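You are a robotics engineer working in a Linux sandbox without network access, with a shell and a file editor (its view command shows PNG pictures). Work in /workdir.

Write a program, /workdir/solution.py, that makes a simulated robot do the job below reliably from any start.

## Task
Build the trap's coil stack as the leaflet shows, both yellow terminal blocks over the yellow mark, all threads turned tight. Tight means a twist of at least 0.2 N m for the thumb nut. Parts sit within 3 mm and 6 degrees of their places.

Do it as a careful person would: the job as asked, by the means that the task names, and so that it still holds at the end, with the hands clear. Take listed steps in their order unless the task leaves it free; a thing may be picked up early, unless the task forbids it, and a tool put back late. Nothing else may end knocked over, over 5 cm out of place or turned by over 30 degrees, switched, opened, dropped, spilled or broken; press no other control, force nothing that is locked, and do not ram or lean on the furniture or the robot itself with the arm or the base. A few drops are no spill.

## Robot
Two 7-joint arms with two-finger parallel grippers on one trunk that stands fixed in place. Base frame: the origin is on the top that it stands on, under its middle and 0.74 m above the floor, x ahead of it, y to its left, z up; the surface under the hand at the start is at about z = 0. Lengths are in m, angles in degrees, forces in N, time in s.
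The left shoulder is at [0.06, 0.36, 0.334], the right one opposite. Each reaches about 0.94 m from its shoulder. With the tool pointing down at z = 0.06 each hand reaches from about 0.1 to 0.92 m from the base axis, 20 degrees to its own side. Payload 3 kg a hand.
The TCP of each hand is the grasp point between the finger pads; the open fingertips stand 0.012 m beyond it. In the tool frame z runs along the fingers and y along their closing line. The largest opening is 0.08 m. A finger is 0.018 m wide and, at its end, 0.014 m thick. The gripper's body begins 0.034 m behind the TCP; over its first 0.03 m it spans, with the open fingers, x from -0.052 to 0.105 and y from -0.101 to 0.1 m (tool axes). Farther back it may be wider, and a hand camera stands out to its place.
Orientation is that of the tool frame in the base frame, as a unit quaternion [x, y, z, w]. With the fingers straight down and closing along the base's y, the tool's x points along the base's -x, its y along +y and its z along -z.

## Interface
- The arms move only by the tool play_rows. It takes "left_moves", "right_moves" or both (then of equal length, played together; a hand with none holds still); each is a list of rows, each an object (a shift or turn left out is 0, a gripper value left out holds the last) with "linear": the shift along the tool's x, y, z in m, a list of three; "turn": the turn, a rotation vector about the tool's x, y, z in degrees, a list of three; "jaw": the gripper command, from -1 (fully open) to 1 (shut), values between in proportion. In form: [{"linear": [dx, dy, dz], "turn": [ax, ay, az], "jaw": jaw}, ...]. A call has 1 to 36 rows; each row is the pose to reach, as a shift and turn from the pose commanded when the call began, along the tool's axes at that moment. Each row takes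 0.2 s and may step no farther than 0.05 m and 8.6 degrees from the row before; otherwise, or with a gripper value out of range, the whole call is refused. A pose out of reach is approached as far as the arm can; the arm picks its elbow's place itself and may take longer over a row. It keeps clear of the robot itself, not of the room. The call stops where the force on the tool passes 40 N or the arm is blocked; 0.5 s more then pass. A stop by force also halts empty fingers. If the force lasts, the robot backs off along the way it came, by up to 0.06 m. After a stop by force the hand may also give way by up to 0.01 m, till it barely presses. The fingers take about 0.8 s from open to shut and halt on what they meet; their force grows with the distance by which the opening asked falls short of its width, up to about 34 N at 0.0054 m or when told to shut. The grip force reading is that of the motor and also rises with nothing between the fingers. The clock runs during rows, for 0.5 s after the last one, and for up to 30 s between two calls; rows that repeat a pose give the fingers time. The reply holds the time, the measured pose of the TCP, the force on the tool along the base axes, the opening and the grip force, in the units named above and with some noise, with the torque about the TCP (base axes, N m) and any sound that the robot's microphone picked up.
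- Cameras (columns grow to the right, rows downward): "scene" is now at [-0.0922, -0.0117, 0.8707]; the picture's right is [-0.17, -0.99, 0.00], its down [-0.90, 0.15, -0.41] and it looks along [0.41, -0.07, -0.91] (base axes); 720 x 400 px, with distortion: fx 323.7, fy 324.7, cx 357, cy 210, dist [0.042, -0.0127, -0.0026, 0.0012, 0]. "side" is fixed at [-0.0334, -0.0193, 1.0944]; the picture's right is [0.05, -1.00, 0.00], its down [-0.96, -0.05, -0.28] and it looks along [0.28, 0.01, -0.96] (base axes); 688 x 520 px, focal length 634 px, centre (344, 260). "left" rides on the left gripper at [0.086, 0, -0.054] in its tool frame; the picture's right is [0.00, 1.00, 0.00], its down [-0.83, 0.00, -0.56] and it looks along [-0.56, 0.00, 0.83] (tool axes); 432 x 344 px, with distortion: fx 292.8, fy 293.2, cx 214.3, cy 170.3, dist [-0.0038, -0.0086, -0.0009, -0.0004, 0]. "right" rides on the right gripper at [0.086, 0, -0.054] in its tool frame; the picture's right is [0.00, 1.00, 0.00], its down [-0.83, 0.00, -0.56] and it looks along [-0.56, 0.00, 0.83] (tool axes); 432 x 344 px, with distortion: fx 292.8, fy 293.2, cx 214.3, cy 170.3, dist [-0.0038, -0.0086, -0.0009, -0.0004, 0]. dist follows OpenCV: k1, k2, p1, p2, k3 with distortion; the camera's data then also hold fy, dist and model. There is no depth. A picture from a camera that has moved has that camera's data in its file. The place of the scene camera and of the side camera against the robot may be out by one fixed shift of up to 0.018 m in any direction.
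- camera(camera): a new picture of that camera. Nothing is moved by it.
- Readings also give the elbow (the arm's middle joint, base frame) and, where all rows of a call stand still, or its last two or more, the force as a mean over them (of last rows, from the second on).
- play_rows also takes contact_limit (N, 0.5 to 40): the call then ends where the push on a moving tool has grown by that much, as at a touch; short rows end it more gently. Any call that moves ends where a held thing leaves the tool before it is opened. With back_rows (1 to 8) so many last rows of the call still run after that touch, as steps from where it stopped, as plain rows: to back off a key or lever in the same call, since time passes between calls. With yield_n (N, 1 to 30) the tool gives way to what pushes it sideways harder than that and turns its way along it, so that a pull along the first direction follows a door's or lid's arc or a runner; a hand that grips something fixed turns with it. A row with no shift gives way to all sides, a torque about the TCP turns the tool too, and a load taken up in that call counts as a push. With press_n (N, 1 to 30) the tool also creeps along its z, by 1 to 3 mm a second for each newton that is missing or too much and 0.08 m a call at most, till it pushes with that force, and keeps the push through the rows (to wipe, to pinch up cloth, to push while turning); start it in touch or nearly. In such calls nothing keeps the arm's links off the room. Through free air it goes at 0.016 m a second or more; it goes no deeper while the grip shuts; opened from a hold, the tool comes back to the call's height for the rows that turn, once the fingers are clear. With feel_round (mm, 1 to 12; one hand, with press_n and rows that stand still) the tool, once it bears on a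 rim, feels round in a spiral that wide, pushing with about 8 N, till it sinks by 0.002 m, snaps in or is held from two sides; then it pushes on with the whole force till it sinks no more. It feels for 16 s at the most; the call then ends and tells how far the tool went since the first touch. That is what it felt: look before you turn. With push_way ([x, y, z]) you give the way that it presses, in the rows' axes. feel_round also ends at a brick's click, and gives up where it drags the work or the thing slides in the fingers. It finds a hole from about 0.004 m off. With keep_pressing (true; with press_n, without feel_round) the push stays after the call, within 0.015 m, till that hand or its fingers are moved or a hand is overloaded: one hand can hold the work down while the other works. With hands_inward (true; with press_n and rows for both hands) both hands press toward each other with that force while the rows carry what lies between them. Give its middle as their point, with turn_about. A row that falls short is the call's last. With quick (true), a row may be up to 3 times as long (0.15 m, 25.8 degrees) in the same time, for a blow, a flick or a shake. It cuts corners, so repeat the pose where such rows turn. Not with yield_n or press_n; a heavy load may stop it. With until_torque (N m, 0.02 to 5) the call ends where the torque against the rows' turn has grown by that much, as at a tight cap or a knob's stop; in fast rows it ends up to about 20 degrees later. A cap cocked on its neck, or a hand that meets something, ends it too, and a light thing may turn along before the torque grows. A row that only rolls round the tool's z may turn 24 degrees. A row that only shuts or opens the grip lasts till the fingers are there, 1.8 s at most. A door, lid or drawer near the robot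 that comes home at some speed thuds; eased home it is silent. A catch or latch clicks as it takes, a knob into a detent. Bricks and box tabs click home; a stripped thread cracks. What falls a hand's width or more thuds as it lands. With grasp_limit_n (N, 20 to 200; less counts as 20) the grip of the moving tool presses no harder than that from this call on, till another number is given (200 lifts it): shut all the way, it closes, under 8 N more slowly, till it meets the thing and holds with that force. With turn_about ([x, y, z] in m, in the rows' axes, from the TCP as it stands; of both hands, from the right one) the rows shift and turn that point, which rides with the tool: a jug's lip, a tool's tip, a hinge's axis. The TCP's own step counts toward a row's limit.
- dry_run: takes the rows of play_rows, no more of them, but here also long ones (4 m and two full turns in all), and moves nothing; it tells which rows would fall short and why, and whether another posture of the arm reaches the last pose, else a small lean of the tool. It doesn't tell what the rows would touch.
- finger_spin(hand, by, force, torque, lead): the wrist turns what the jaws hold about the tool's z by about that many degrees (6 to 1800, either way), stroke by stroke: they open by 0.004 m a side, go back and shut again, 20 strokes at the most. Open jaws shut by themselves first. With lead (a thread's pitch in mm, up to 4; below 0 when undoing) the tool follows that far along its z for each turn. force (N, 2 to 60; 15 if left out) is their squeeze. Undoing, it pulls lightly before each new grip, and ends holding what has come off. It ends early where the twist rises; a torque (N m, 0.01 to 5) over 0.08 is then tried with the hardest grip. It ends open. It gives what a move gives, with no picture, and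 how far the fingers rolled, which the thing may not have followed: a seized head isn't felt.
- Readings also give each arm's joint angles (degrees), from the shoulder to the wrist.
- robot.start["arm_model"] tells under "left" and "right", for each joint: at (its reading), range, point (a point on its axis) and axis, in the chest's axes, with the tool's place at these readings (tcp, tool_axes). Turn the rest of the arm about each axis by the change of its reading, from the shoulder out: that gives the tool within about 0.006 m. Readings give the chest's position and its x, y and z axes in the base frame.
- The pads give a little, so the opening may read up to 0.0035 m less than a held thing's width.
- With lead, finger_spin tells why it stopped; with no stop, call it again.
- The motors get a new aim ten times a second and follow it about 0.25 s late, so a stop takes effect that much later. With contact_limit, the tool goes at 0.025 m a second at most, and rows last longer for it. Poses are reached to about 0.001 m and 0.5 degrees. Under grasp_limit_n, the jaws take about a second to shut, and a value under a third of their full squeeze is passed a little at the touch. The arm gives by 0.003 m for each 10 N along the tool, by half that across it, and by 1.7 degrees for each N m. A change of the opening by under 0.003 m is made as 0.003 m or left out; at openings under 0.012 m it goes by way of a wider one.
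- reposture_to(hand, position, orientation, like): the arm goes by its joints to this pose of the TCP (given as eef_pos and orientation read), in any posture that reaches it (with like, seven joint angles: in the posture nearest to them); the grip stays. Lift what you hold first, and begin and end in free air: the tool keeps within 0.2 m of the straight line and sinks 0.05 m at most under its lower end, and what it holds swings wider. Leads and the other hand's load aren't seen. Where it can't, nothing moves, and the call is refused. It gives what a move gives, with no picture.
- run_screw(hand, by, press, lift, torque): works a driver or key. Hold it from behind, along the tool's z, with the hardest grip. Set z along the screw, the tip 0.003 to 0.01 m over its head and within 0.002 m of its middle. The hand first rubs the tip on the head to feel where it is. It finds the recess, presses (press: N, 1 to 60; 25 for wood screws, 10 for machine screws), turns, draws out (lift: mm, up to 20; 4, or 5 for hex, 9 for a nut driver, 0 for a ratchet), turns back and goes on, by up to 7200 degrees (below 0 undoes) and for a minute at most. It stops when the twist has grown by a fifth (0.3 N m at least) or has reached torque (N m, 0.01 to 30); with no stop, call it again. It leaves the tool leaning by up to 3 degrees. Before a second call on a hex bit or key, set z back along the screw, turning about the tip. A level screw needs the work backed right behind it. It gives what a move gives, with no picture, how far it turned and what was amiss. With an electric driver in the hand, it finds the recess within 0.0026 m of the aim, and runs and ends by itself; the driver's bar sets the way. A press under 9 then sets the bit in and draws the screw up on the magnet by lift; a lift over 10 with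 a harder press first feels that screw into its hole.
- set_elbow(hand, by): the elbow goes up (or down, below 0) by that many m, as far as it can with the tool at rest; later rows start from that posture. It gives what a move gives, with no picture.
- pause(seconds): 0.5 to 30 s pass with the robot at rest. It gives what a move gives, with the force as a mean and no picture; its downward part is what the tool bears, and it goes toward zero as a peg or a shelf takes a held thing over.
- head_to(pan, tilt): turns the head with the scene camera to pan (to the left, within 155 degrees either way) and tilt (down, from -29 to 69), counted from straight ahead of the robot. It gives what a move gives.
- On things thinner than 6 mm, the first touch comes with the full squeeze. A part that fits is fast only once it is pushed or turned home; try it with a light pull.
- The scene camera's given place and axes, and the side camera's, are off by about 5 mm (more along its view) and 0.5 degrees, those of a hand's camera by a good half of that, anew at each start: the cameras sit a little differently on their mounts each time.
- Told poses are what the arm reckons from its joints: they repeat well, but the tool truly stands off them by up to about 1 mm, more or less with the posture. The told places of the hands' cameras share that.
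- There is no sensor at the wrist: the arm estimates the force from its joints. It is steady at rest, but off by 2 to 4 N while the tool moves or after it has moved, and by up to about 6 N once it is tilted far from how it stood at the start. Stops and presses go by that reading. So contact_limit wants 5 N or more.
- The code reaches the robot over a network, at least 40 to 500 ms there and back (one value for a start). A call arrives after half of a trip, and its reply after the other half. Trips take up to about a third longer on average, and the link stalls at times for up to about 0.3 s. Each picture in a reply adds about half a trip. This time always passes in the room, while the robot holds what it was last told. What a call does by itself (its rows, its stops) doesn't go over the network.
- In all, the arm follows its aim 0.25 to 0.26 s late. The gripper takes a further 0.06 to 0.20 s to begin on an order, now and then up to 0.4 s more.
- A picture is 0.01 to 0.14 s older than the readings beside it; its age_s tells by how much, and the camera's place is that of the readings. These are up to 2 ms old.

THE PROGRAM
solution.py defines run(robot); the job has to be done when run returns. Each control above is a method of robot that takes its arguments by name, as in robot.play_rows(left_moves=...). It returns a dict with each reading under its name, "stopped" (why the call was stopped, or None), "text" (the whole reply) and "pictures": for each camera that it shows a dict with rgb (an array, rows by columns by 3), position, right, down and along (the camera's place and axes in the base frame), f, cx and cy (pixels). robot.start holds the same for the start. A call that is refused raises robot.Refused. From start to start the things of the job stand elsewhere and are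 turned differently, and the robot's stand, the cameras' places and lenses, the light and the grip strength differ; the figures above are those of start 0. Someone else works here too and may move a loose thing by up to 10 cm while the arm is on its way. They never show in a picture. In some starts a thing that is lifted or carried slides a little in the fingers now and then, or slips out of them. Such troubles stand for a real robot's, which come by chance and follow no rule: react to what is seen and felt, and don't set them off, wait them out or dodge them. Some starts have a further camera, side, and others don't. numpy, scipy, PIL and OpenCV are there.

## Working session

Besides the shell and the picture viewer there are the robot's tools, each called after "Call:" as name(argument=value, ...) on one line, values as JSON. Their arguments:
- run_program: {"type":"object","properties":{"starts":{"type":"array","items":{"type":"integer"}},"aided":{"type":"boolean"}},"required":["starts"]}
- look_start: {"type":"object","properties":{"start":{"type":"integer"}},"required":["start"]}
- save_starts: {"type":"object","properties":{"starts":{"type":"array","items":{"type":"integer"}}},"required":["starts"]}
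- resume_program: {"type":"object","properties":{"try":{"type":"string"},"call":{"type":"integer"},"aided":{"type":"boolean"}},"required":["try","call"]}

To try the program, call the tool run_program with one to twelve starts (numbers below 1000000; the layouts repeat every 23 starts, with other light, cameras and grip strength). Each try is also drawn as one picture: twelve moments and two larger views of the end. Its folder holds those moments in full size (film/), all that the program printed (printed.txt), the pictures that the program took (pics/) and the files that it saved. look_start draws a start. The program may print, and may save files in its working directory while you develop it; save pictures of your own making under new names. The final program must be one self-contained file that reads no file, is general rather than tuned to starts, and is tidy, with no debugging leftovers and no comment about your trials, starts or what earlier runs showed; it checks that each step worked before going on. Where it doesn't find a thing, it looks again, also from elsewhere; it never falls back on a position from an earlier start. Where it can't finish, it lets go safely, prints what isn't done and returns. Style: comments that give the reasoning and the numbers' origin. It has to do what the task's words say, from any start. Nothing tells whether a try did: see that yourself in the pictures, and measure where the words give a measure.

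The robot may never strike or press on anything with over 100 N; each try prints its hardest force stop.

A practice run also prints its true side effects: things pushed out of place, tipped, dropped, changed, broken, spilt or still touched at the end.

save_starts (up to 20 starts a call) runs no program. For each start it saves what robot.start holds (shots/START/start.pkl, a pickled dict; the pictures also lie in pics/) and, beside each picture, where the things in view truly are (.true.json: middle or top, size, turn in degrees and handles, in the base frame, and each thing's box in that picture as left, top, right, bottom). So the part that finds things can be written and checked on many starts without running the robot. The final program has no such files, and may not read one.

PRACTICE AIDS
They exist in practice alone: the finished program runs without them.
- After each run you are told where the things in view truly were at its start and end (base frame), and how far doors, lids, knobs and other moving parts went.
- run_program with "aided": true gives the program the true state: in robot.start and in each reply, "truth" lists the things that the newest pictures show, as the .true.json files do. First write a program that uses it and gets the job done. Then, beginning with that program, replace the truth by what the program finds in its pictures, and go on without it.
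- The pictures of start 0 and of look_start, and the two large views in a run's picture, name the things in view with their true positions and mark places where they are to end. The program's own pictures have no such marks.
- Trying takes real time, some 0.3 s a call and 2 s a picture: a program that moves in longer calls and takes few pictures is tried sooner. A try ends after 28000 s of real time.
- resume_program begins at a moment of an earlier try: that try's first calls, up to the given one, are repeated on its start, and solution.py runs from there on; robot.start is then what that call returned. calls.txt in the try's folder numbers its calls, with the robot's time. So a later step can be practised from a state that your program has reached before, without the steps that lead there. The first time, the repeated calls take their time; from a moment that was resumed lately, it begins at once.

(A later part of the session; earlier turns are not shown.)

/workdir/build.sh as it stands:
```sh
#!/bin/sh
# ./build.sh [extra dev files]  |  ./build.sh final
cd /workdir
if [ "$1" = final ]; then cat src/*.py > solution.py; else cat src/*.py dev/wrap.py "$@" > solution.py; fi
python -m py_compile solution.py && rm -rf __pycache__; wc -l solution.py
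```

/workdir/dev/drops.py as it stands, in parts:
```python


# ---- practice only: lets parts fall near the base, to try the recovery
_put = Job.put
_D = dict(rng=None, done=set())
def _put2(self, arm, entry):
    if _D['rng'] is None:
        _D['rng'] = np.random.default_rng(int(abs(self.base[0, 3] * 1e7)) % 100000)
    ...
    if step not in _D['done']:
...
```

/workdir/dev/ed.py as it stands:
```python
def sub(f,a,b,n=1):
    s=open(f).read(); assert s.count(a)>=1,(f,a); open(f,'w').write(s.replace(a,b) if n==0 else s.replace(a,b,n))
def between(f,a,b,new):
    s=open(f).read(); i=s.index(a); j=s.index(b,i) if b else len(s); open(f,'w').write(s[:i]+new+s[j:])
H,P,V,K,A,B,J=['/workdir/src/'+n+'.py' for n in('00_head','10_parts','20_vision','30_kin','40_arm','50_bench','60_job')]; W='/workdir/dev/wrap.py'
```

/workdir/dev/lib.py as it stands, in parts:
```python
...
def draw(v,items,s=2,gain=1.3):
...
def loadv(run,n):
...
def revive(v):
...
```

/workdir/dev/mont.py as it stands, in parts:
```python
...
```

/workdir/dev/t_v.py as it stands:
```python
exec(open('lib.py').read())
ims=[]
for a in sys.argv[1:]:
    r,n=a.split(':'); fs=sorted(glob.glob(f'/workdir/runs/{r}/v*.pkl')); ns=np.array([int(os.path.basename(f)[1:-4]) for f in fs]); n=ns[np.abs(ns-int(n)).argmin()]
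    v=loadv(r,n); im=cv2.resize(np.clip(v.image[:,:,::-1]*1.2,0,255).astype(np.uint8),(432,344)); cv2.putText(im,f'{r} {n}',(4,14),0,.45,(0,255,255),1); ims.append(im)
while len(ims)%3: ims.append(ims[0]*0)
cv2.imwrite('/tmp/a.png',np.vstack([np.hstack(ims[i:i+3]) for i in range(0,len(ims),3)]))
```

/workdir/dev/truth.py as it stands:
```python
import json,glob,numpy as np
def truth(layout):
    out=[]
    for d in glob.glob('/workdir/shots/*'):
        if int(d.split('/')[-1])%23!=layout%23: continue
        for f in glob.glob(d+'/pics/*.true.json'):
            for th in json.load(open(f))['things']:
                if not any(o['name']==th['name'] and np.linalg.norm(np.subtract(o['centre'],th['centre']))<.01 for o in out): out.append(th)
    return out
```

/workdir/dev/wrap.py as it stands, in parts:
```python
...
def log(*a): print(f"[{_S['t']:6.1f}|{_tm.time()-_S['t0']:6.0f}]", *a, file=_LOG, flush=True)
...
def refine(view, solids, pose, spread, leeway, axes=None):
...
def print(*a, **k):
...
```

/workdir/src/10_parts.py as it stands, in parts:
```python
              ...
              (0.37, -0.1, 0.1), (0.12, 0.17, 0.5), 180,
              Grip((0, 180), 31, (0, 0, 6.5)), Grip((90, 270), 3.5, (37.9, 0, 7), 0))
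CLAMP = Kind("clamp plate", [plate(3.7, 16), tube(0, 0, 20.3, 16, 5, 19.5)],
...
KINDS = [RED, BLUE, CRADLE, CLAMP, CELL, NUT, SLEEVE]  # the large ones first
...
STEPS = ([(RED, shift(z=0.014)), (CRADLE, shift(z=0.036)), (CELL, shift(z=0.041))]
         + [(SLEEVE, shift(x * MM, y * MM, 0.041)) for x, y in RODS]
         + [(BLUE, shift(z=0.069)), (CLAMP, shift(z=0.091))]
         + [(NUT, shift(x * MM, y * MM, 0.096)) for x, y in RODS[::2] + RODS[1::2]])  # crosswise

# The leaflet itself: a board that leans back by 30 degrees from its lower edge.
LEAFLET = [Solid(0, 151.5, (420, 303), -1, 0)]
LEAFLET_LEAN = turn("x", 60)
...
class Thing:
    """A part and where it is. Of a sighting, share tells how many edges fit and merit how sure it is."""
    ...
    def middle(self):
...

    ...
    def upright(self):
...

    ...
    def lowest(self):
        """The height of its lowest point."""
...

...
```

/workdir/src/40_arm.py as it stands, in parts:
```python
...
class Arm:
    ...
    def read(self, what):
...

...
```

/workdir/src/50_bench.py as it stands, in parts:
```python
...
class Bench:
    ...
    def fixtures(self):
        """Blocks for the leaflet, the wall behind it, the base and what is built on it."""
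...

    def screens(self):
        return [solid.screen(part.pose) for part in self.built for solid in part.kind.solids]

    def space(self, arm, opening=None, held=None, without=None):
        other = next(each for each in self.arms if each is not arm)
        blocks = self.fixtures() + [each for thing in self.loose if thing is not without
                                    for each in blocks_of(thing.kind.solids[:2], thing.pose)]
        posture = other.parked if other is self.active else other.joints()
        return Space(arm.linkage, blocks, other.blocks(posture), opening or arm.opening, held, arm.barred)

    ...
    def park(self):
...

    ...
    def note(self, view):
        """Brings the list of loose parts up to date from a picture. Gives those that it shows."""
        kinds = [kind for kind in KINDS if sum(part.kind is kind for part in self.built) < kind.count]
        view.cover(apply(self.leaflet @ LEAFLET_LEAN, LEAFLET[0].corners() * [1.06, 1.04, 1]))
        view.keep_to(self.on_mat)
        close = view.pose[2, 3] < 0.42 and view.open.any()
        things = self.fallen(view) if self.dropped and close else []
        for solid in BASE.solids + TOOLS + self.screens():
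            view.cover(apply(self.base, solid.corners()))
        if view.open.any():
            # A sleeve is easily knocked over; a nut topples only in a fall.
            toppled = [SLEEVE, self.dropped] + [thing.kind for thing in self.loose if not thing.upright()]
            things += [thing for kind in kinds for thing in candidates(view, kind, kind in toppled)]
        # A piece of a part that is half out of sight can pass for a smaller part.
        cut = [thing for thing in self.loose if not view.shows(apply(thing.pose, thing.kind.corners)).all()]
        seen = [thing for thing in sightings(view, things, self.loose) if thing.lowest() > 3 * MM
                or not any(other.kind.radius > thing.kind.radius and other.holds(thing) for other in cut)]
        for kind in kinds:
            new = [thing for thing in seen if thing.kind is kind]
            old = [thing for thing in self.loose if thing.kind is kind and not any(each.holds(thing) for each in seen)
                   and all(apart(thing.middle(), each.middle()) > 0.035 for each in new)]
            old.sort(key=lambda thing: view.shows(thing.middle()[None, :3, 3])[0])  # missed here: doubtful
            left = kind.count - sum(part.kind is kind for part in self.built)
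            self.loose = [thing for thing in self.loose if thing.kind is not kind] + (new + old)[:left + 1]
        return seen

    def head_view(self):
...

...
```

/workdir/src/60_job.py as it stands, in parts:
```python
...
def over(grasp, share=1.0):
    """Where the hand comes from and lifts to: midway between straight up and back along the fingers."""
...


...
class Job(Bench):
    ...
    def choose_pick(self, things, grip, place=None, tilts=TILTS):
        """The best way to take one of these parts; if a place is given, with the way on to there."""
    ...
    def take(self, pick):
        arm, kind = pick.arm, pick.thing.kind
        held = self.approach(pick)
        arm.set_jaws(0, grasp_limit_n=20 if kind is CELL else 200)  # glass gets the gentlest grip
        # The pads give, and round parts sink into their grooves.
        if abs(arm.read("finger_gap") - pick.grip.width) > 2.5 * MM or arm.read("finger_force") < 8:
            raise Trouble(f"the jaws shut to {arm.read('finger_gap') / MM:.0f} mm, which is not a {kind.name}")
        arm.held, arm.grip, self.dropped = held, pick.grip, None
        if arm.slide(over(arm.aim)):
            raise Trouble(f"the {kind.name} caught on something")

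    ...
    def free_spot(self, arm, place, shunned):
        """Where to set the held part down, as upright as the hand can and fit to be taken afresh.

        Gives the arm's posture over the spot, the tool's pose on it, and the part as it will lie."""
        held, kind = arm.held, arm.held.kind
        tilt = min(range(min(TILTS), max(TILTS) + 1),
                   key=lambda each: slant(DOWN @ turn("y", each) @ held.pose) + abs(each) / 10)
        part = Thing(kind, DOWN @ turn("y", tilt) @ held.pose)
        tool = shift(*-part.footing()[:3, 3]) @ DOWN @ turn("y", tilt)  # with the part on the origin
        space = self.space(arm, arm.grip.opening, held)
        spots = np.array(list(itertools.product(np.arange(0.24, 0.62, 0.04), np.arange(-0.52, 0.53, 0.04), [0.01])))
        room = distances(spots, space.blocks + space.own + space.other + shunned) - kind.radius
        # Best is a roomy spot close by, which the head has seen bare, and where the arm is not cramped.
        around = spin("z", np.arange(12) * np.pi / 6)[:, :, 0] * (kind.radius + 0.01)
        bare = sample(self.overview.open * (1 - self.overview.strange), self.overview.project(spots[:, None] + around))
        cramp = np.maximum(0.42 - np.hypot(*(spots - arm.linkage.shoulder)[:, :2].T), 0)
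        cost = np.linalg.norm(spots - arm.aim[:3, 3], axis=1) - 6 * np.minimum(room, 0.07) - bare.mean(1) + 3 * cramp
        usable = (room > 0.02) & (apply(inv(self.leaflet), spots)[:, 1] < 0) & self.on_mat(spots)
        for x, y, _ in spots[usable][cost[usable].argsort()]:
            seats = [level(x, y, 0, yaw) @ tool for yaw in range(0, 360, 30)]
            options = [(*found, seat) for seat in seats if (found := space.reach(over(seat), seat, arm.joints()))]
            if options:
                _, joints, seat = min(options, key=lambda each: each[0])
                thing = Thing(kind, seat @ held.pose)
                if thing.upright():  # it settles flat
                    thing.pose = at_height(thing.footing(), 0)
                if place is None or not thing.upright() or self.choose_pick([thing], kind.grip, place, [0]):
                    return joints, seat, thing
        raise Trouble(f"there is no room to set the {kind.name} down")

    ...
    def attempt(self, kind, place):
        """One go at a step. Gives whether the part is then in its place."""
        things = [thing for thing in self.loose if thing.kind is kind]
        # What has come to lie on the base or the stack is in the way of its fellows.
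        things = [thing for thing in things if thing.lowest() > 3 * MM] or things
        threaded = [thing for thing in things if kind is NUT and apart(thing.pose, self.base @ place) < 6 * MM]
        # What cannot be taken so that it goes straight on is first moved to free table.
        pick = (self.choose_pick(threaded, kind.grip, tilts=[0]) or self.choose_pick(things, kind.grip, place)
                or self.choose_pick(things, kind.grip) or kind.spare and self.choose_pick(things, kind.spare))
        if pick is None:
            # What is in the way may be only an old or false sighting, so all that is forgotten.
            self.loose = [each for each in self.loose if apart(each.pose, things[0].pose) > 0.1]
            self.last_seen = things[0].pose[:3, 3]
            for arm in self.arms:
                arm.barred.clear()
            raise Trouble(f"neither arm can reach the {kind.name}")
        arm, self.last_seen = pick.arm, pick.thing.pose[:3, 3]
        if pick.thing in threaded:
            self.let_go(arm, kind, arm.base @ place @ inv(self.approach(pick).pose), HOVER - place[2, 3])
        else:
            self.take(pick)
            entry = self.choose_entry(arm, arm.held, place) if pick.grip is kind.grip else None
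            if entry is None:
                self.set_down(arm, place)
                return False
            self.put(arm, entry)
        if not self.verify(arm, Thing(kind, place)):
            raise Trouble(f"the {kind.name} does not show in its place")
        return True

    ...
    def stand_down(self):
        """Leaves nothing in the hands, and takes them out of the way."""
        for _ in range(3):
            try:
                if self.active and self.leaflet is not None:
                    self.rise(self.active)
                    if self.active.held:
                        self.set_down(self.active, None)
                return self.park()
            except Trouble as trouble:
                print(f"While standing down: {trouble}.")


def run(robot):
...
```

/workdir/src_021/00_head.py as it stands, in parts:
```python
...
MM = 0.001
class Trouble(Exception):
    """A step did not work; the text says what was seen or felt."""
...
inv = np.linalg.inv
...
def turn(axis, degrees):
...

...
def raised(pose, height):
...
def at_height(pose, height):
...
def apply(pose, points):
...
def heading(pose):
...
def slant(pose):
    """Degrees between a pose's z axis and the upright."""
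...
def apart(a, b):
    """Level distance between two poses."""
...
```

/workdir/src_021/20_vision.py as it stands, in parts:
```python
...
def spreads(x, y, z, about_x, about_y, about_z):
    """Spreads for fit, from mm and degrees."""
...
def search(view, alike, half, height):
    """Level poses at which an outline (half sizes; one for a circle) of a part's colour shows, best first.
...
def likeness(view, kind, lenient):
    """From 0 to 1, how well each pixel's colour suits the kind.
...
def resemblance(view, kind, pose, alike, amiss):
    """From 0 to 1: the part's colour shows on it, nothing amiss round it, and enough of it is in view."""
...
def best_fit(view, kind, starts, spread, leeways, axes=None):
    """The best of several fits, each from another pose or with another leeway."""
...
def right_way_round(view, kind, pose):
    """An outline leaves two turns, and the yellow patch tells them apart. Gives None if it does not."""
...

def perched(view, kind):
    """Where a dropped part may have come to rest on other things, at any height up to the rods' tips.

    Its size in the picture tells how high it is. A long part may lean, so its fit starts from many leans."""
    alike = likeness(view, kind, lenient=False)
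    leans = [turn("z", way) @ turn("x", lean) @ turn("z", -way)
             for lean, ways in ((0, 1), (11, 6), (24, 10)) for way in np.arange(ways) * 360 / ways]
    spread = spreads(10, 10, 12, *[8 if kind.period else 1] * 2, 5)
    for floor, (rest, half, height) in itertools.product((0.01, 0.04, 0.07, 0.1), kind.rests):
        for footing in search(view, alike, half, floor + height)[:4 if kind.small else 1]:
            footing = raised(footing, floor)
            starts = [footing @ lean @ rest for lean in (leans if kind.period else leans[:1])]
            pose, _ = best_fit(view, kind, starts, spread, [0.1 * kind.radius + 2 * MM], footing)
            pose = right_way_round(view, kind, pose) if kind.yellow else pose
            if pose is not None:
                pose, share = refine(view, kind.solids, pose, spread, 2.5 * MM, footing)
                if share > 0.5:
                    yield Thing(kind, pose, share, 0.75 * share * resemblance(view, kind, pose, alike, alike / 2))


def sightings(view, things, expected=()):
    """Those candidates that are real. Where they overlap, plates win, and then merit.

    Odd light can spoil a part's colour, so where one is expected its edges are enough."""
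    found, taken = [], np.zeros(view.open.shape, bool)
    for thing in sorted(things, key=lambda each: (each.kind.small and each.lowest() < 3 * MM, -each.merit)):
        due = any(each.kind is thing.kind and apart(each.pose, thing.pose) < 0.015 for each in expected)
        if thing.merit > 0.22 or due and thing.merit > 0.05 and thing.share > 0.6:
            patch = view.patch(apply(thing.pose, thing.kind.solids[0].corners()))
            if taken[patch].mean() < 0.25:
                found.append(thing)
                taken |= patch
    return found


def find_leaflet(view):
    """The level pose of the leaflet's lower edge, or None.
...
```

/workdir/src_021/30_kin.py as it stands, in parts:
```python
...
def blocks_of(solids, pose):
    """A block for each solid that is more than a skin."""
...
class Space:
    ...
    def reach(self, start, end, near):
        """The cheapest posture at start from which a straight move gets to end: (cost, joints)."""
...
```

```bash
cd /workdir/dev; sed -n '/#140 play/,$p' ../runs/022_start1/log.txt | grep -E "PRINT|note|choose_pick|grasp_limit|camera|sits" | sed -E 's/^\[[^]]*\]//; s/(nut|sleeve|clamp|blue) [-0-9.,]+ m[0-9.]+;? ?//g' | cut -c1-170 | head -22; python t_v.py 022_start1:118 022_start1:122 022_start1:137 022_start0:60 022_start0:64 022_start0:72 022_start11:144 022_start11:151 022_start11:162 022_start9:50 022_start13:285 022_start10:110
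```

```text
 #140 play_r l {'grasp_limit_n': 20} p=[420.   31.5  28. ] F=[-1.1, 1.5, 3.4] gap=69.8/18.0   
   choose_pick (0.3s) left glass cell at [ 360. -160.] tilt 0  cost 1.72
   choose_pick (0.5s) left glass cell at [360.3   -0.35] tilt 0  cost 2.47
 #149 camera left
   note (2.3s) 
 PRINT Trying again: the glass cell is not where it was.
 #152 camera left
   note (28.4s) cell(s20 z16) 289.4,70.7,91 m0.29; 
 PRINT Trying again: neither arm can reach the glass cell.
 #154 camera left
   note (22.3s) cell(s30 z15) 287.4,102.0,90 m0.37; cell 353.2,-163.5,60 m0.36
   choose_pick (0.5s) right glass cell at [287.62  96.47] tilt 30 SPARE cost 4.98
 #159 camera right
   note (8.7s) cell(s41 z12) 308.4,121.7,-9 m0.26
 PRINT Trying again: the glass cell is not where it was.
 #162 camera right
   note (19.6s) 
 PRINT Trying again: neither arm can reach the glass cell.
 #164 camera right
   note (20.8s) cell(s18 z18) 284.3,31.1,92 m0.27; cell(s20 z-4) 285.3,95.3,93 m0.39
   choose_pick (0.4s) right glass cell at [284.59  34.45] tilt 45  cost 5.36
 #167 camera right
```

View /tmp/a.png

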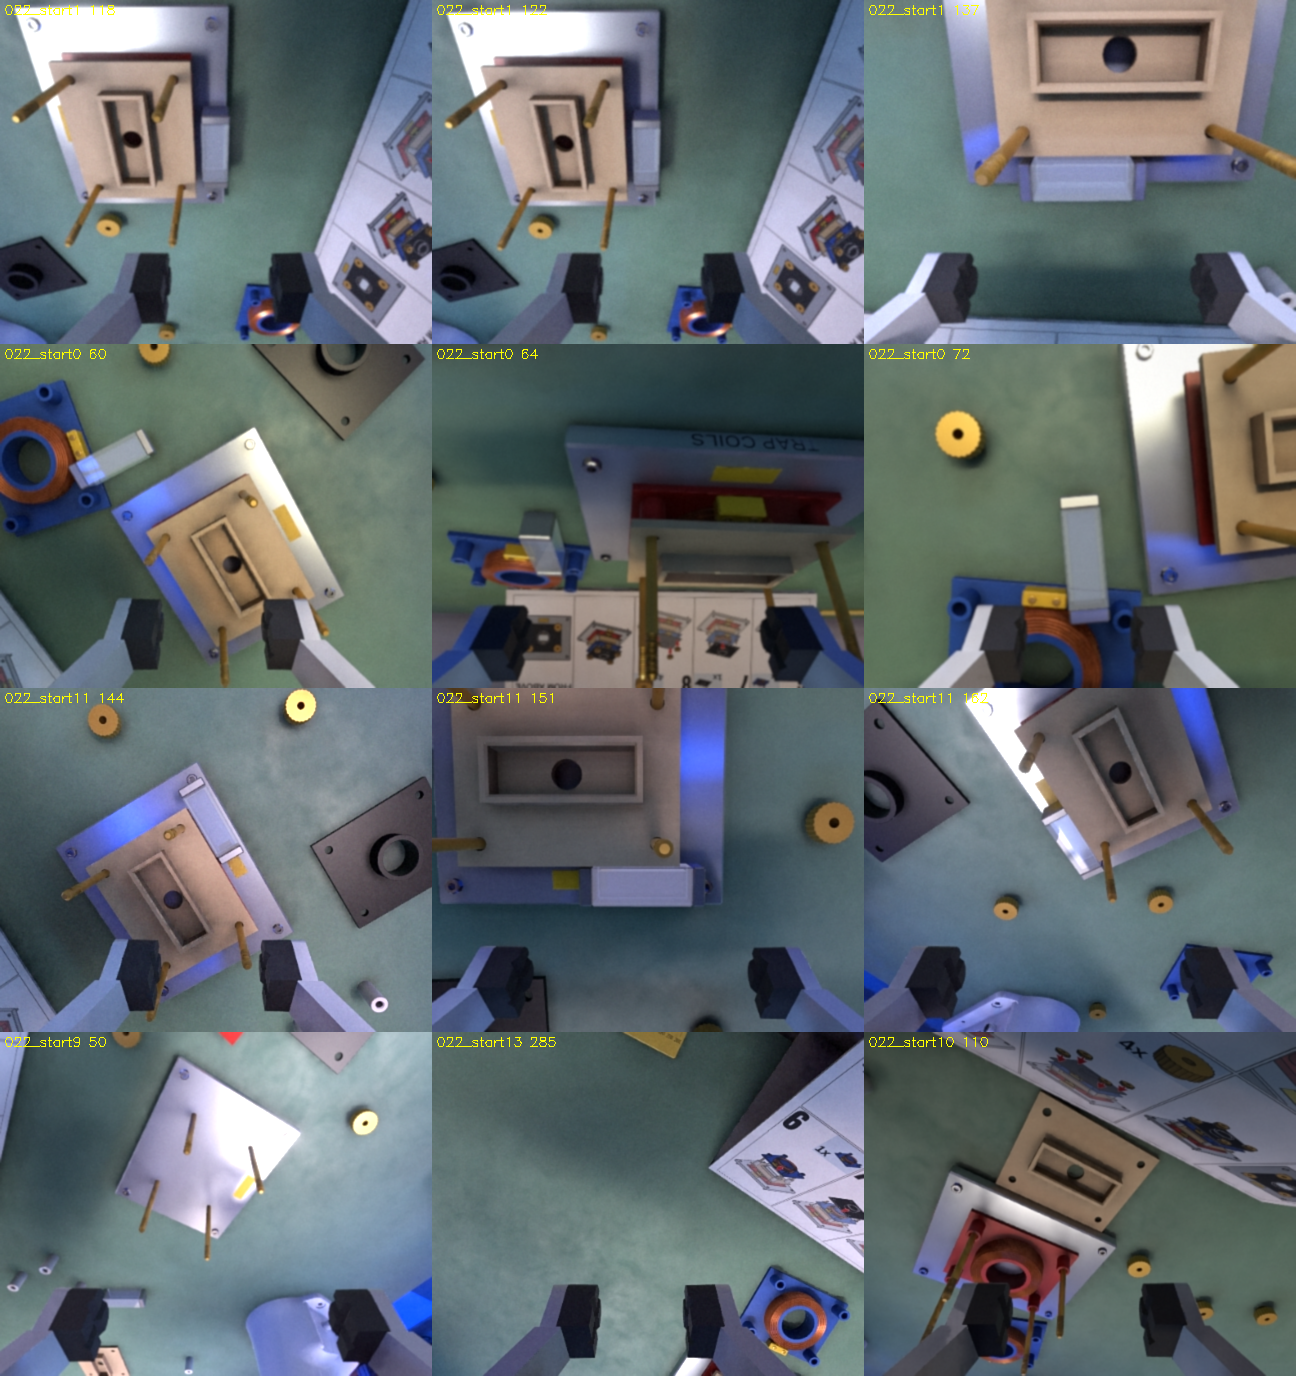

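```bash
cd /workdir/dev; for s in 13 9; do sed -n '/FORCED DROP of \(blue\|red coil step 0 at base .102\)/,$p' ../runs/022_start$s/log.txt | grep -E "camera" | head -14 | sed -E 's/.*#([0-9]+) camera (.*)/\1\2/' | tr '\n' ' '; echo; done
python t_v.py $(sed -n '/FORCED DROP of blue/,$p' ../runs/022_start13/log.txt | grep -E "camera" | head -6 | sed -E 's/.*#([0-9]+).*/022_start13:\1/') $(sed -n '/FORCED DROP of red/,$p' ../runs/022_start9/log.txt | grep -E "camera" | head -12 | tail -6| sed -E 's/.*#([0-9]+).*/022_start9:\1/')
```

```text
173right 175right 177right 181left 183scene 185left 187left 189left 192right 194right 197left 200right 202right 206left 
33right 35right 38left 40left 42scene 44left 46left 48left 50left 52left 55right 57right 59right 62left 
```

View /tmp/a.png

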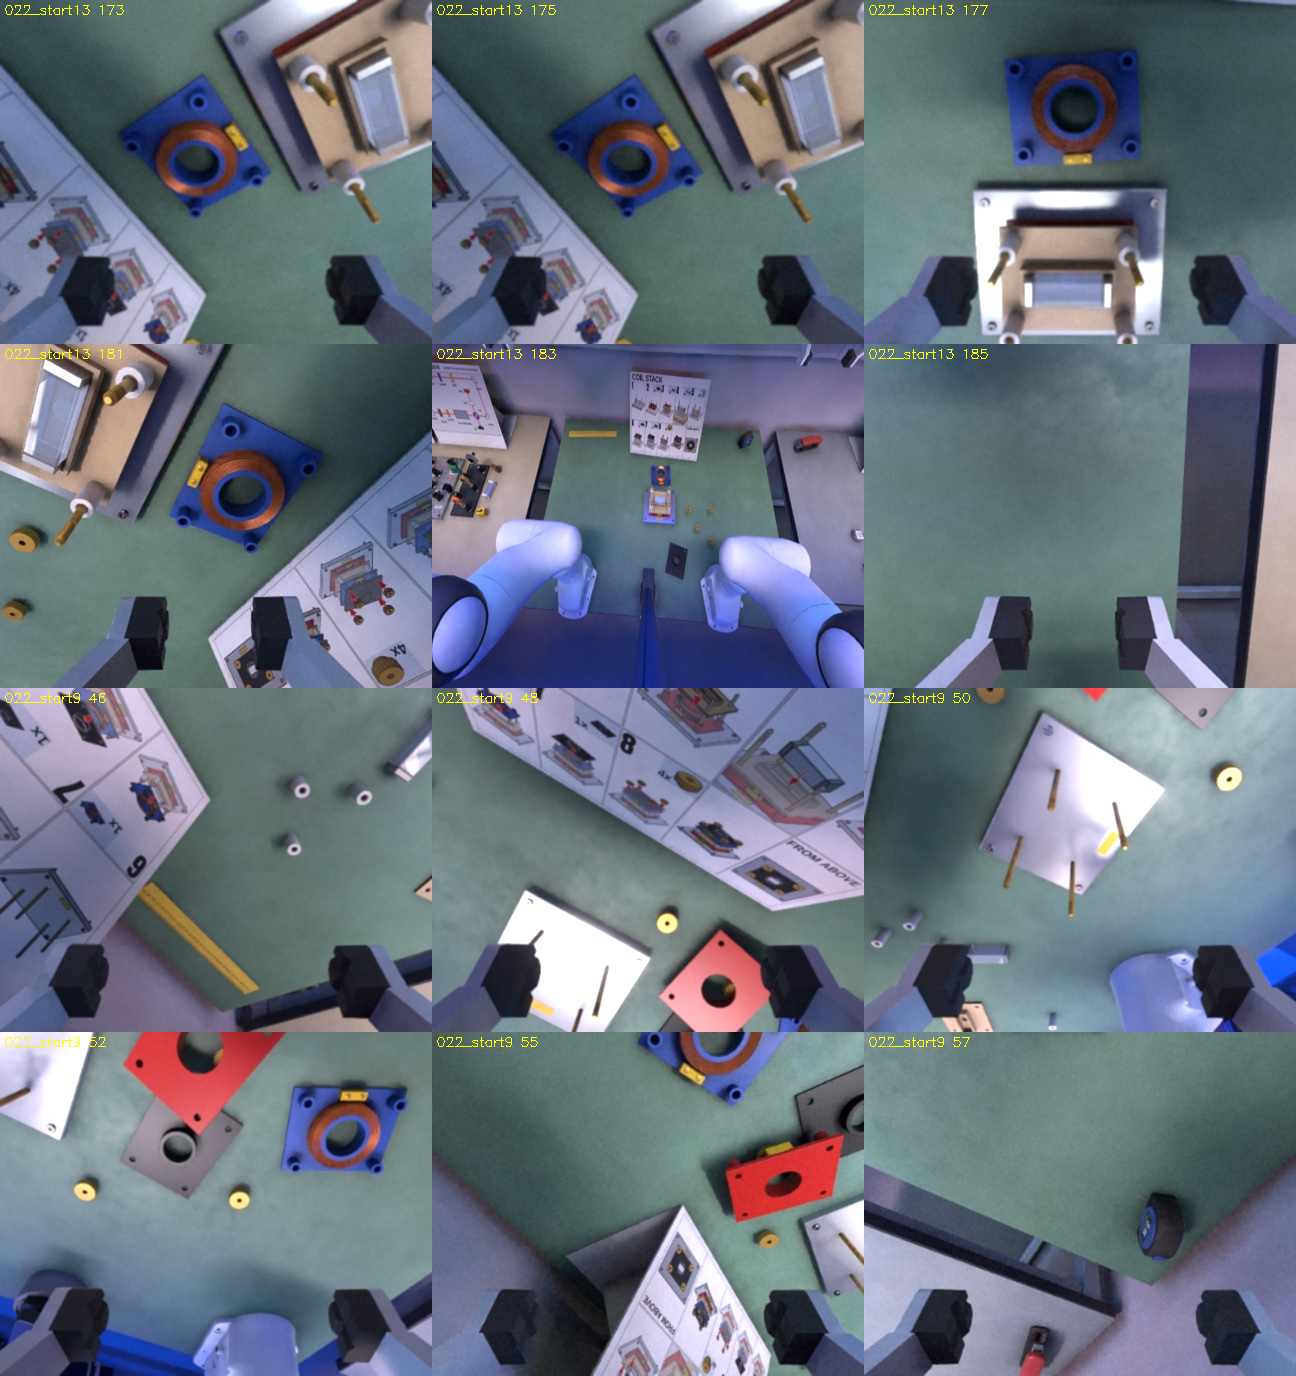

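```bash
cd /workdir/dev; cat > t_lf.py <<'E'
exec(open('lib.py').read())
r='022_start13'; ims=[]
for f in sorted(glob.glob(f'/workdir/runs/{r}/v*.pkl')):
    n=int(os.path.basename(f)[1:-4]); v=loadv(r,n)
    if v.size[0]!=432:
        l=find_leaflet(v); st=v.st['leaflet']
        print(n,None if l is None else (l[:2,3],heading(l)),None if st is None else (st[:2,3],heading(st)))
        if len(ims)<4: ims.append(draw(v,[(LEAFLET,st@LEAFLET_LEAN)] if st is not None else [],s=1))
cv2.imwrite('/tmp/a.png',np.vstack([np.hstack(ims[:2]),np.hstack(ims[2:4])]))
E
python t_lf.py; ls ../runs/022_start13 | grep -v pkl; ls ../runs/022_start13/film
```

```text
1 (array([ 0.49 , -0.031]), -97.34286653045773) None
4 (array([ 0.49 , -0.031]), -97.35000893723814) None
139 (array([ 0.488, -0.038]), -97.39353040190956) (array([ 0.488, -0.038]), -97.35000893723814)
183 (array([ 0.599, -0.063]), -92.82823696758112) (array([ 0.488, -0.038]), -97.35000893723814)
233 (array([ 0.599, -0.063]), -92.82154747204682) (array([ 0.488, -0.038]), -97.35000893723814)
279 (array([ 0.599, -0.063]), -92.83185296314907) (array([ 0.488, -0.038]), -97.35000893723814)
calls.txt
film
film.png
log.txt
pics
printed.txt
solution.py
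00_0s.png
01_26s.png
02_71s.png
03_99s.png
04_152s.png
05_213s.png
06_297s.png
07_416s.png
08_554s.png
09_646s.png
10_732s.png
11_849s.png
```

View /tmp/a.png

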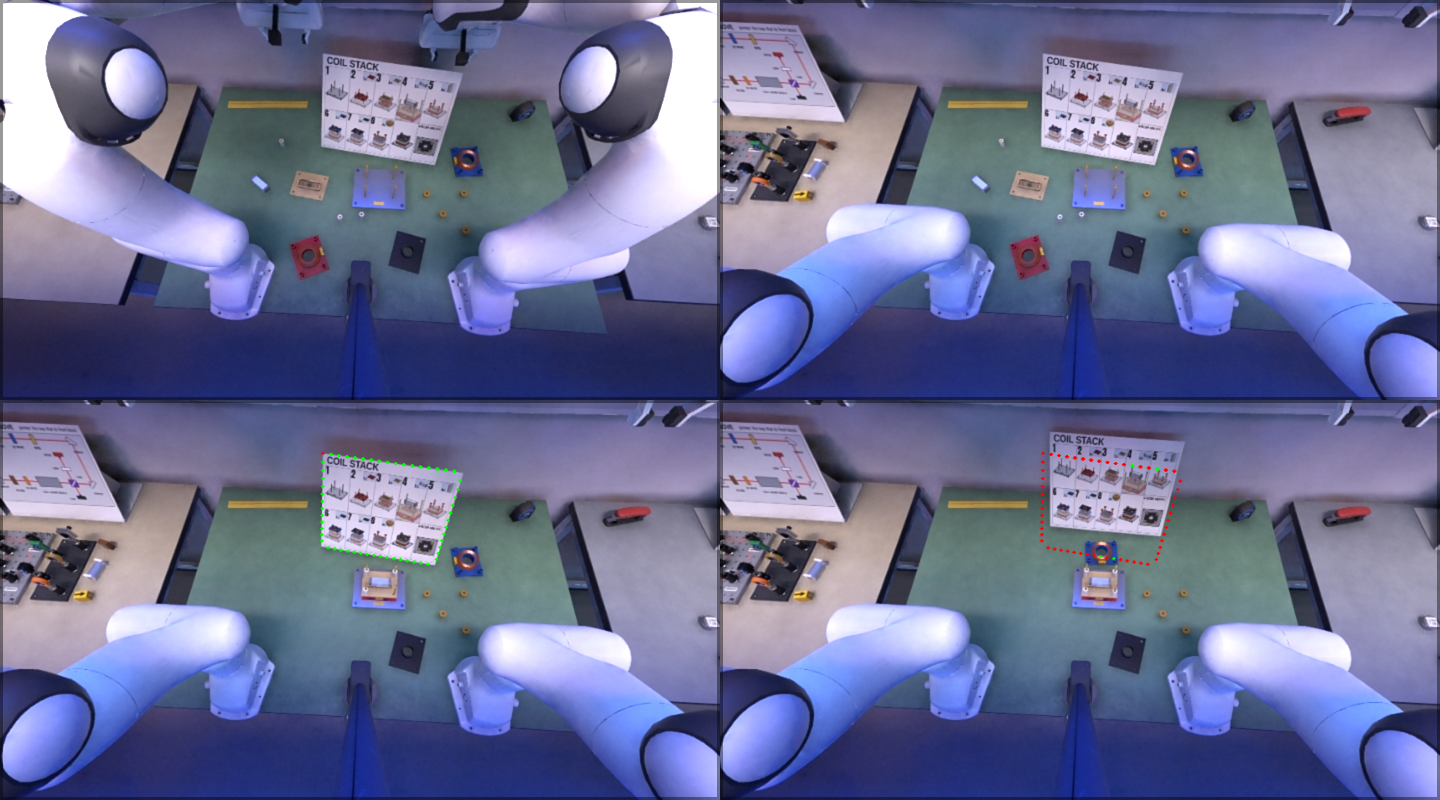

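```bash
cd /workdir/dev; cat > t_lf2.py <<'E'
exec(open('lib.py').read())
import re
for d in sorted(glob.glob('/workdir/runs/019_*')+glob.glob('/workdir/runs/02*')):
    r=os.path.basename(d); ns=[int(x) for x in re.findall(r'#(\d+) camera scene',open(d+'/log.txt').read())]
    if len(ns)>2:
        v=loadv(r,ns[-1]); st=v.st['leaflet']
        if st is None: continue
        t=time.time(); l=find_leaflet(v); print(r,ns[-1],None if l is None else (round(apart(l,st)*1e3),round(heading(l)-heading(st),1)),round(time.time()-t,1),end=' | ')
E
python t_lf2.py; echo; grep -n -B16 -A4 "FORCED DROP of blue" ../runs/022_start13/log.txt | cut -c1-220
```

```text
019_start116 140 (0, 0.0) 0.7 | 019_start117 169 (0, -0.0) 0.7 | 019_start123 156 (0, -0.0) 0.7 | 019_start126 241 (0, 0.1) 0.7 | 019_start127 151 (0, 0.0) 0.7 | 019_start130 20 (0, -0.1) 0.8 | 019_start133 326 (0, 0.1) 0.8 | 019_start134 298 (0, 0.1) 0.8 | 020_start120 264 (0, -0.1) 0.7 | 020_start122 271 (0, 0.1) 0.8 | 020_start124 121 (0, 0.0) 0.7 | 020_start125 125 (0, -0.0) 0.8 | 020_start127 165 (0, 0.0) 0.8 | 020_start137 20 (0, 0.0) 0.8 | 021_start0 192 (0, -0.0) 0.9 | 021_start11 143 (0, 0.1) 0.8 | 021_start13 205 (0, 0.0) 0.8 | 021_start2 133 (0, -0.0) 0.9 | 021_start5 301 (0, 0.1) 0.8 | 021_start6 145 (0, 0.0) 0.8 | 021_start7 308 (0, 0.1) 0.7 | 022_start11 94 (0, 0.1) 0.8 | 022_start13 279 (114, 4.5) 0.8 | 022_start2 226 (0, -0.0) 0.8 | 022_start5 330 (0, 0.1) 0.8 | 022_start6 171 (0, 0.0) 0.8 | 022_start8 326 (0, 0.1) 0.7 | 022_start9 135 (0, -0.0) 0.7 | 
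234-[ 354.6|   700] #158 play_r r  p=[ 294.9 -360.2  628.3] F=[-1.2, -1.6, 0.2] gap=79.7/0.0   
235-[ 356.9|   702] #159 repost l  p=[447.7 142.1 454.7] F=[0.6, -0.7, 1.1] gap=30.0/0.0 dq=0.2 q=[ 22.  -5.  14. 105. -14. 105.  -4.]  
236-[ 359.4|   704] #160 repost l  p=[294.4 359.9 628.6] F=[-0.2, -0.8, 0.4] gap=30.0/0.0 dq=0.1 q=[  0. -47.   0. 114.   0. 113.   0.]  
237-[ 362.7|   707] #161 repost r  p=[ 479.6 -359.2   88.9] F=[-0.4, -1.3, -0.4] gap=79.7/0.0 dq=2.6 q=[-42.  12.  38. 152. -22.  20. -80.]  
238-[ 362.7|   708] #162 camera right
239-[ 362.7|   715]   note (6.9s) blue 477.5,-361.5,-175 m0.67; clamp 511.4,-201.4,82 m0.31
240-[ 366.1|   717] #163 play_r r  p=[ 477.1 -361.5   53.1] F=[-0.9, 0.3, -0.2] gap=79.7/0.0   
241-[ 369.4|   720] #164 play_r r {'contact_limit': 7} p=[ 477.8 -361.7   18.8] F=[-0.2, -1.5, 0.2] gap=79.7/0.1   
242-[ 371.2|   723] #165 play_r r {'grasp_limit_n': 200} p=[ 477.4 -361.6   18.6] F=[-0.6, -0.8, 1.1] gap=74.0/21.2   
243-[ 372.7|   725] #166 play_r r  p=[ 476.9 -361.6   88.3] F=[-0.8, -0.6, -4.8] gap=74.0/21.3   
244-[ 372.7|   725]   choose_entry (0.1s) cost 1.27 turn 0 drop 0.0
245-[ 372.7|   725]   route (0.2s) 3 postures
246-[ 374.8|   728] #167 repost r  p=[ 445.9 -342.4  195.5] F=[0.0, -0.5, -4.0] gap=74.0/20.4 dq=1.1 q=[-18. -19.  24. 165.  -8.  22. -94.]  
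247-[ 377.6|   731] #168 repost r  p=[350.6 -51.  146.1] F=[1.0, 0.0, -4.9] gap=74.0/20.9 dq=3.1 q=[   5.   -1.   42.  152.    1.   29. -134.]  
248-[ 379.6|   734] #169 play_r r  p=[472.3 -62.6 153.3] F=[-0.8, 0.2, -5.7] gap=74.0/21.2   
249-[ 381.6|   736] #170 play_r r  p=[472.9 -61.  154. ] F=[-0.3, 0.1, -2.4] gap=79.9/0.0   
250:[ 381.6|   736] PRINT FORCED DROP of blue coil step 7 at base [ 11. 122. 136.]
251-[ 381.6|   736] PRINT Trying again: forced slip.
252-[ 381.6|   738]   route (0.1s) 3 postures
253-[ 383.6|   740] #171 repost r  p=[472.6 -60.8 234.5] F=[0.7, 0.5, -1.4] gap=79.9/0.1 dq=0.1 q=[   2.    1.   34.  133.   -1.   46. -143.]  
254-[ 387.4|   743] #172 repost r  p=[453.6 -93.9 186.9] F=[0.0, -0.1, 1.0] gap=79.9/0.0 dq=29.5 q=[ 33.   1.   1. 142.  -0.  37. -26.]  
```

```bash
cd /workdir; cat > /tmp/e.py <<'E'
exec(open('/workdir/dev/ed.py').read())
# A
between(J,'''            options = [(*found, seat) for seat in seats''','''        raise Trouble(f"there is no room''','''            options = [(*found, seat) for seat in seats if (found := space.reach(over(seat), seat, arm.joints()))]
            for _, joints, seat in sorted(options, key=lambda each: each[0])[:1 if part.upright() else 6]:
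                thing = Thing(kind, seat @ held.pose)
                if thing.upright():  # it settles flat
                    thing.pose = at_height(thing.footing(), 0)
                if place is None or (self.choose_pick([thing], kind.grip, place, [0]) if thing.upright()
                                     else self.choose_pick([thing], kind.grip)):
                    return joints, seat, thing
''')
# B
sub(B,'''    def screens(self):''','''    def left(self, kind):
        """How many parts of this kind are still to go on."""
        return kind.count - sum(part.kind is kind for part in self.built)

    def screens(self):''')
sub(B,'''        blocks = self.fixtures() + [each for thing in self.loose if thing is not without
                                    for each in blocks_of(thing.kind.solids[:2], thing.pose)]
''','''        things = [thing for thing in self.loose if without is None or not self.same(thing, without)]
        blocks = self.fixtures() + [each for thing in things for each in blocks_of(thing.kind.solids[:2], thing.pose)]
''')
sub(B,'''    def screens(self):''','''    def same(self, thing, other):
        """Whether two sightings are of one part, as all are when only one of the kind is left."""
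        return thing is other or thing.kind is other.kind and self.left(thing.kind) == 1

    def screens(self):''')
sub(B,"kinds = [kind for kind in KINDS if sum(part.kind is kind for part in self.built) < kind.count]","kinds = [kind for kind in KINDS if self.left(kind)]")
sub(B,'''            left = kind.count - sum(part.kind is kind for part in self.built)
            self.loose = [thing for thing in self.loose if thing.kind is not kind] + (new + old)[:left + 1]''','''            self.loose = [thing for thing in self.loose if thing.kind is not kind] + (new + old)[:self.left(kind) + 1]''')
sub(J,'''        arm.held, arm.grip, self.dropped = held, pick.grip, None
''','''        arm.held, arm.grip, self.dropped = held, pick.grip, None
        self.loose = [each for each in self.loose if not self.same(each, held)]
''')
sub(J,'''        # What has come to lie on the base or the stack is in the way of its fellows.
        things = [thing for thing in things if thing.lowest() > 3 * MM] or things
''','''        if self.left(kind) > 1:  # what has come to lie on the base or the stack is in the way of its fellows
            things = [thing for thing in things if thing.lowest() > 3 * MM] or things
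''')
# C
sub(B,'''                self.park()
                self.note(self.head_view())
''','''                self.park()
                leaflet = find_leaflet(self.head_view())  # it stands loose, too
                self.leaflet = self.leaflet if leaflet is None else leaflet
                self.note(self.overview)
''')
# D
between(V,'def perched(','def sightings(','''def perched(view, kind):
    """Where a dropped part may have come to rest on other things, at any height up to the rods' tips.

    Its size in the picture tells how high it is. A long part may lean, so its fit starts from many
    leans; but where it fits nearly as well lying flat on the base or on a plate, that is the likelier."""
    alike = likeness(view, kind, lenient=False)
    leans = [turn("z", way) @ turn("x", lean) @ turn("z", -way)
             for lean, ways in ((0, 1), (11, 6), (24, 10)) for way in np.arange(ways) * 360 / ways]
    spread = spreads(10, 10, 12, *[8 if kind.period else 1] * 2, 5)
    for floor, (rest, half, height) in itertools.product(FLOORS, kind.rests):
        for footing in search(view, alike, half, floor + height)[:4 if kind.small else 1]:
            footing = raised(footing, floor)
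            starts = [footing @ lean @ rest for lean in (leans if kind.period else leans[:1])]
            pose, _ = best_fit(view, kind, starts, spread, [0.1 * kind.radius + 2 * MM], footing)
            pose = right_way_round(view, kind, pose) if kind.yellow else pose
            if pose is None:
                continue
            pose, share = refine(view, kind.solids, pose, spread, 2.5 * MM, footing)
            if kind.small:
                flat = refine(view, kind.solids, footing @ rest, spreads(4, 4, 0, 0, 0, 5), 3 * MM, footing)
                pose, share = (flat[0], max(flat[1], share) + 0.05) if flat[1] > share - 0.08 else (pose, share)
            if share > 0.5:
                yield Thing(kind, pose, share, 0.75 * share * resemblance(view, kind, pose, alike, alike / 2))


''')
sub(P,'''# The leaflet itself:''','''FLOORS = (0.014, 0.041, 0.074, 0.096)  # the top faces of the base and of the upper three plates

# The leaflet itself:''')
sub(P,"3.5, (37.9, 0, 7), 0)","3.5, (37.9, 0, 9), 15)")
E
python /tmp/e.py; cat > dev/t_spare3.py <<'E'
exec(open('lib.py').read())
for a in sys.argv[1:]:
    r,n=a.split(':')
    v=loadv(r,int(n)); j=revive(v); j.loose=[t for t in j.loose if t.kind is not j.dropped]; t=time.time(); j.note(v); kind,place=STEPS[len(j.built)]
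    things=[t for t in j.loose if t.kind is kind]
    print(a,round(time.time()-t),[((apply(inv(j.base),t.middle()[:3,3])*1e3).round(),round(slant(t.pose)),float(round(t.share,2)),float(round(t.merit,2))) for t in things])
    p=j.choose_pick(things,kind.grip) or j.choose_pick(things,kind.spare); print('     ',p and (p.arm.name,p.grip is kind.spare,p.tilt,round(p.cost,2),apply(inv(j.base),p.grasp[:3,3])*1e3))
E
cd dev; (python t_spare3.py 021_start8:70 021_start10:147 021_start10:156 022_start1:118 022_start1:122 022_start1:137 022_start1:152 022_start1:154 022_start10:110 > /tmp/o1 &  python t_spare3.py 022_start0:60 022_start0:64 022_start0:72 022_start0:81 022_start11:142 022_start11:144 022_start11:151 022_start11:154 022_start11:162 > /tmp/o2; wait); cat /tmp/o1 /tmp/o2
```

```text
021_start8:70 6 [(array([ -8., -61.,  25.]), 12, 0.97, 0.58), (array([ 52., -63.,  29.]), 12, 0.73, 0.45)]
      ('left', True, 15, np.float64(3.86), array([ -7.571, -61.886,  33.181]))
021_start10:147 4 [(array([-73.,  57.,  22.]), 90, 0.91, 0.37), (array([-173.,  109.,   14.]), 0, 0.91, 0.7)]
      ('right', False, 0, np.float64(-0.25), array([-172.567,  108.6  ,   30.5  ]))
021_start10:156 3 [(array([-71.,  36.,  22.]), 90, 0.69, 0.29), (array([53., 56., 22.]), 90, 0.65, 0.28), (array([-173.,  108.,   14.]), 0, 0.76, 0.63)]
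      ('right', False, 0, np.float64(-0.13), array([-173.13 ,  108.355,   30.5  ]))
022_start1:118 8 [(array([17., 66., 24.]), 2, 0.9, 0.49), (array([-45.,  64.,  31.]), 28, 0.67, 0.3)]
      ('left', True, 15, np.float64(2.5), array([17.343, 67.349, 34.023]))
022_start1:122 8 [(array([14., 66., 26.]), 6, 0.88, 0.46)]
      ('left', True, 15, np.float64(2.64), array([14.389, 67.11 , 33.23 ]))
022_start1:137 7 [(array([17., 68., 21.]), 5, 0.87, 0.55)]
      ('left', True, 15, np.float64(2.75), array([16.573, 69.033, 30.535]))
022_start1:152 7 [(array([-22., -59.,  39.]), 21, 0.73, 0.26)]
      None
022_start1:154 7 [(array([-53., -62.,  41.]), 30, 0.58, 0.36), (array([213.,   2.,  11.]), 0, 0.5, 0.36)]
      ('left', False, 0, np.float64(-0.01), array([212.526,   2.232,  24.5  ]))
022_start10:110 5 [(array([  9., 129.,   8.]), 0, 0.6, 0.44)]
      ('left', True, 15, np.float64(2.19), array([ 47.263, 127.912,  22.92 ]))
022_start0:60 8 [(array([-44., -60.,  27.]), 6, 0.64, 0.36), (array([ 52., -60.,  31.]), 23, 0.67, 0.31)]
      ('right', True, 45, np.float64(6.12), array([-44.103, -62.092,  36.055]))
022_start0:64 4 [(array([126.,  45.,  13.]), 5, 0.92, 0.38)]
      ('left', False, -27, np.float64(4.18), array([125.723,  45.704,  29.642]))
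022_start0:72 6 [(array([82., 38., 25.]), 0, 0.54, 0.23), (array([125.,  42.,  11.]), 0, 0.77, 0.48)]
      ('left', False, 30, np.float64(3.71), array([125.403,  43.295,  27.392]))
022_start0:81 9 [(array([ 31., -63.,  40.]), 20, 0.65, 0.37), (array([127.,  40.,  11.]), 0, 0.58, 0.31)]
      ('left', False, 30, np.float64(3.82), array([126.982,  41.905,  27.392]))
022_start11:142 7 [(array([ 39., -60.,  20.]), 7, 1.0, 0.49)]
      None
022_start11:144 7 [(array([ 40., -59.,  24.]), 4, 1.0, 0.57)]
      None
022_start11:151 8 [(array([71., 16., 35.]), 9, 0.71, 0.23)]
      ('left', True, 45, np.float64(5.56), array([73.302, 15.961, 41.466]))
022_start11:154 8 [(array([ 40., -60.,  25.]), 0, 0.75, 0.4)]
      ('left', True, 30, np.float64(4.68), array([ 40.001, -61.644,  36.892]))
022_start11:162 7 [(array([ 40., -59.,  24.]), 6, 0.62, 0.3)]
      None
```

```bash
cd /workdir; cat > /tmp/e.py <<'E'
exec(open('/workdir/dev/ed.py').read())
between(V,'''            if kind.small:
                flat =''','''            if share > 0.5:
                yield''','''            if kind.small:
                footing = at_height(Thing(kind, pose).footing(), floor)
                flat, its_share = refine(view, kind.solids, footing @ rest, spreads(4, 4, 0, 0, 0, 3), 3 * MM, footing)
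                if its_share > share - 0.12:
                    pose, share = flat, max(its_share, share) + 0.1
''')
sub(V,"            if share > 0.5:\n                yield Thing(kind, pose, share, 0.75","            if share > (0.7 if kind.small else 0.5):\n                yield Thing(kind, pose, share, 0.75")
E
python /tmp/e.py; cd dev; (python t_spare3.py 021_start8:70 021_start10:147 021_start10:156 022_start1:118 022_start1:122 022_start1:137 022_start1:152 022_start1:154 022_start10:110 > /tmp/o1 &  python t_spare3.py 022_start0:60 022_start0:64 022_start0:72 022_start0:81 022_start11:142 022_start11:144 022_start11:151 022_start11:154 022_start11:162 > /tmp/o2; wait); cat /tmp/o1 /tmp/o2
```

```text
021_start8:70 5 [(array([ -8., -61.,  25.]), 12, 0.97, 0.58), (array([ 52., -63.,  29.]), 12, 0.73, 0.45)]
      ('left', True, 15, np.float64(3.86), array([ -7.571, -61.886,  33.181]))
021_start10:147 3 [(array([-73.,  57.,  22.]), 90, 0.96, 0.39), (array([-173.,  109.,   14.]), 0, 0.91, 0.7)]
      ('right', False, 0, np.float64(-0.25), array([-172.567,  108.6  ,   30.5  ]))
021_start10:156 3 [(array([-78.,  44.,  22.]), 90, 0.77, 0.35), (array([-173.,  108.,   14.]), 0, 0.76, 0.63)]
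      ('right', False, 0, np.float64(-0.13), array([-173.13 ,  108.355,   30.5  ]))
022_start1:118 7 [(array([17., 66., 25.]), 0, 0.97, 0.52)]
      ('left', True, 15, np.float64(2.35), array([17.441, 67.141, 35.92 ]))
022_start1:122 7 [(array([12., 66., 25.]), 0, 0.98, 0.5)]
      ('left', True, 15, np.float64(2.5), array([12.426, 66.878, 35.92 ]))
022_start1:137 7 [(array([17., 68., 21.]), 5, 0.87, 0.55)]
      ('left', True, 15, np.float64(2.75), array([16.573, 69.033, 30.535]))
022_start1:152 8 [(array([-22., -59.,  39.]), 21, 0.73, 0.26)]
      None
022_start1:154 7 [(array([213.,   2.,  11.]), 0, 0.5, 0.36)]
      ('left', False, 0, np.float64(-0.01), array([212.526,   2.232,  24.5  ]))
022_start10:110 5 [(array([  9., 129.,   8.]), 0, 0.6, 0.44)]
      ('left', True, 15, np.float64(2.19), array([ 47.263, 127.912,  22.92 ]))
022_start0:60 6 [(array([-46., -59.,  25.]), 0, 0.74, 0.4), (array([126.,  45.,  11.]), 0, 0.86, 0.45)]
      ('right', False, 30, np.float64(3.67), array([126.012,  46.671,  27.392]))
022_start0:64 3 [(array([126.,  45.,  13.]), 5, 0.92, 0.38)]
      ('left', False, -27, np.float64(4.18), array([125.723,  45.704,  29.642]))
022_start0:72 6 [(array([125.,  42.,  11.]), 0, 0.77, 0.48)]
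      ('left', False, 30, np.float64(3.71), array([125.403,  43.295,  27.392]))
022_start0:81 7 [(array([127.,  40.,  11.]), 0, 0.58, 0.31)]
      ('left', False, 30, np.float64(3.82), array([126.982,  41.905,  27.392]))
022_start11:142 6 [(array([ 39., -60.,  20.]), 7, 1.0, 0.49)]
      None
022_start11:144 6 [(array([ 40., -60.,  25.]), 0, 1.1, 0.63)]
      None
022_start11:151 7 [(array([71., 16., 35.]), 9, 0.71, 0.23)]
      ('left', True, 45, np.float64(5.56), array([73.302, 15.961, 41.466]))
022_start11:154 6 [(array([ 40., -59.,  25.]), 0, 0.8, 0.42)]
      ('left', True, 30, np.float64(4.56), array([ 40.068, -61.162,  36.892]))
022_start11:162 7 []
      None
```

```bash
cd /workdir; ./build.sh dev/drops.py; cd dev; timeout 500 python fake.py 3 12 2>&1 | tail -32
```

```text
1889 solution.py
3 26s 40 views 24 views 24 red:r/5.2/3.5 cra:l/3.0/1.9 cel:r55s27/11.8RELAY sle:r/1.8/3.1/d6 sle:r/1.4/2.0/d6 sle:r/1.5/2.5/d6 sle:l/2.4/2.0/d6 blu:l/1.0/1.2 pla:l/3.3/1.8 nut:l/1.8/2.2 nut:r/2.6/2.9 nut:r/5.2/2.8 nut:r/7.4/5.2
12 35s 56 views 24 views 24 red:l/2.8/3.3 cra:l/1.9/3.1 cel:l/2.1/3.0 sle:l/1.2/2.1/d6 sle:l/1.2/2.1/d6 sle:l/2.0/4.0/d6 sle:r/2.2/2.0/d6 blu:l/2.1/1.8 pla:r/4.4/2.0 nut:r/2.5/2.2 nut:r/2.1/2.2 nut:l/2.5/2.4 nut:r/5.3/2.4
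```

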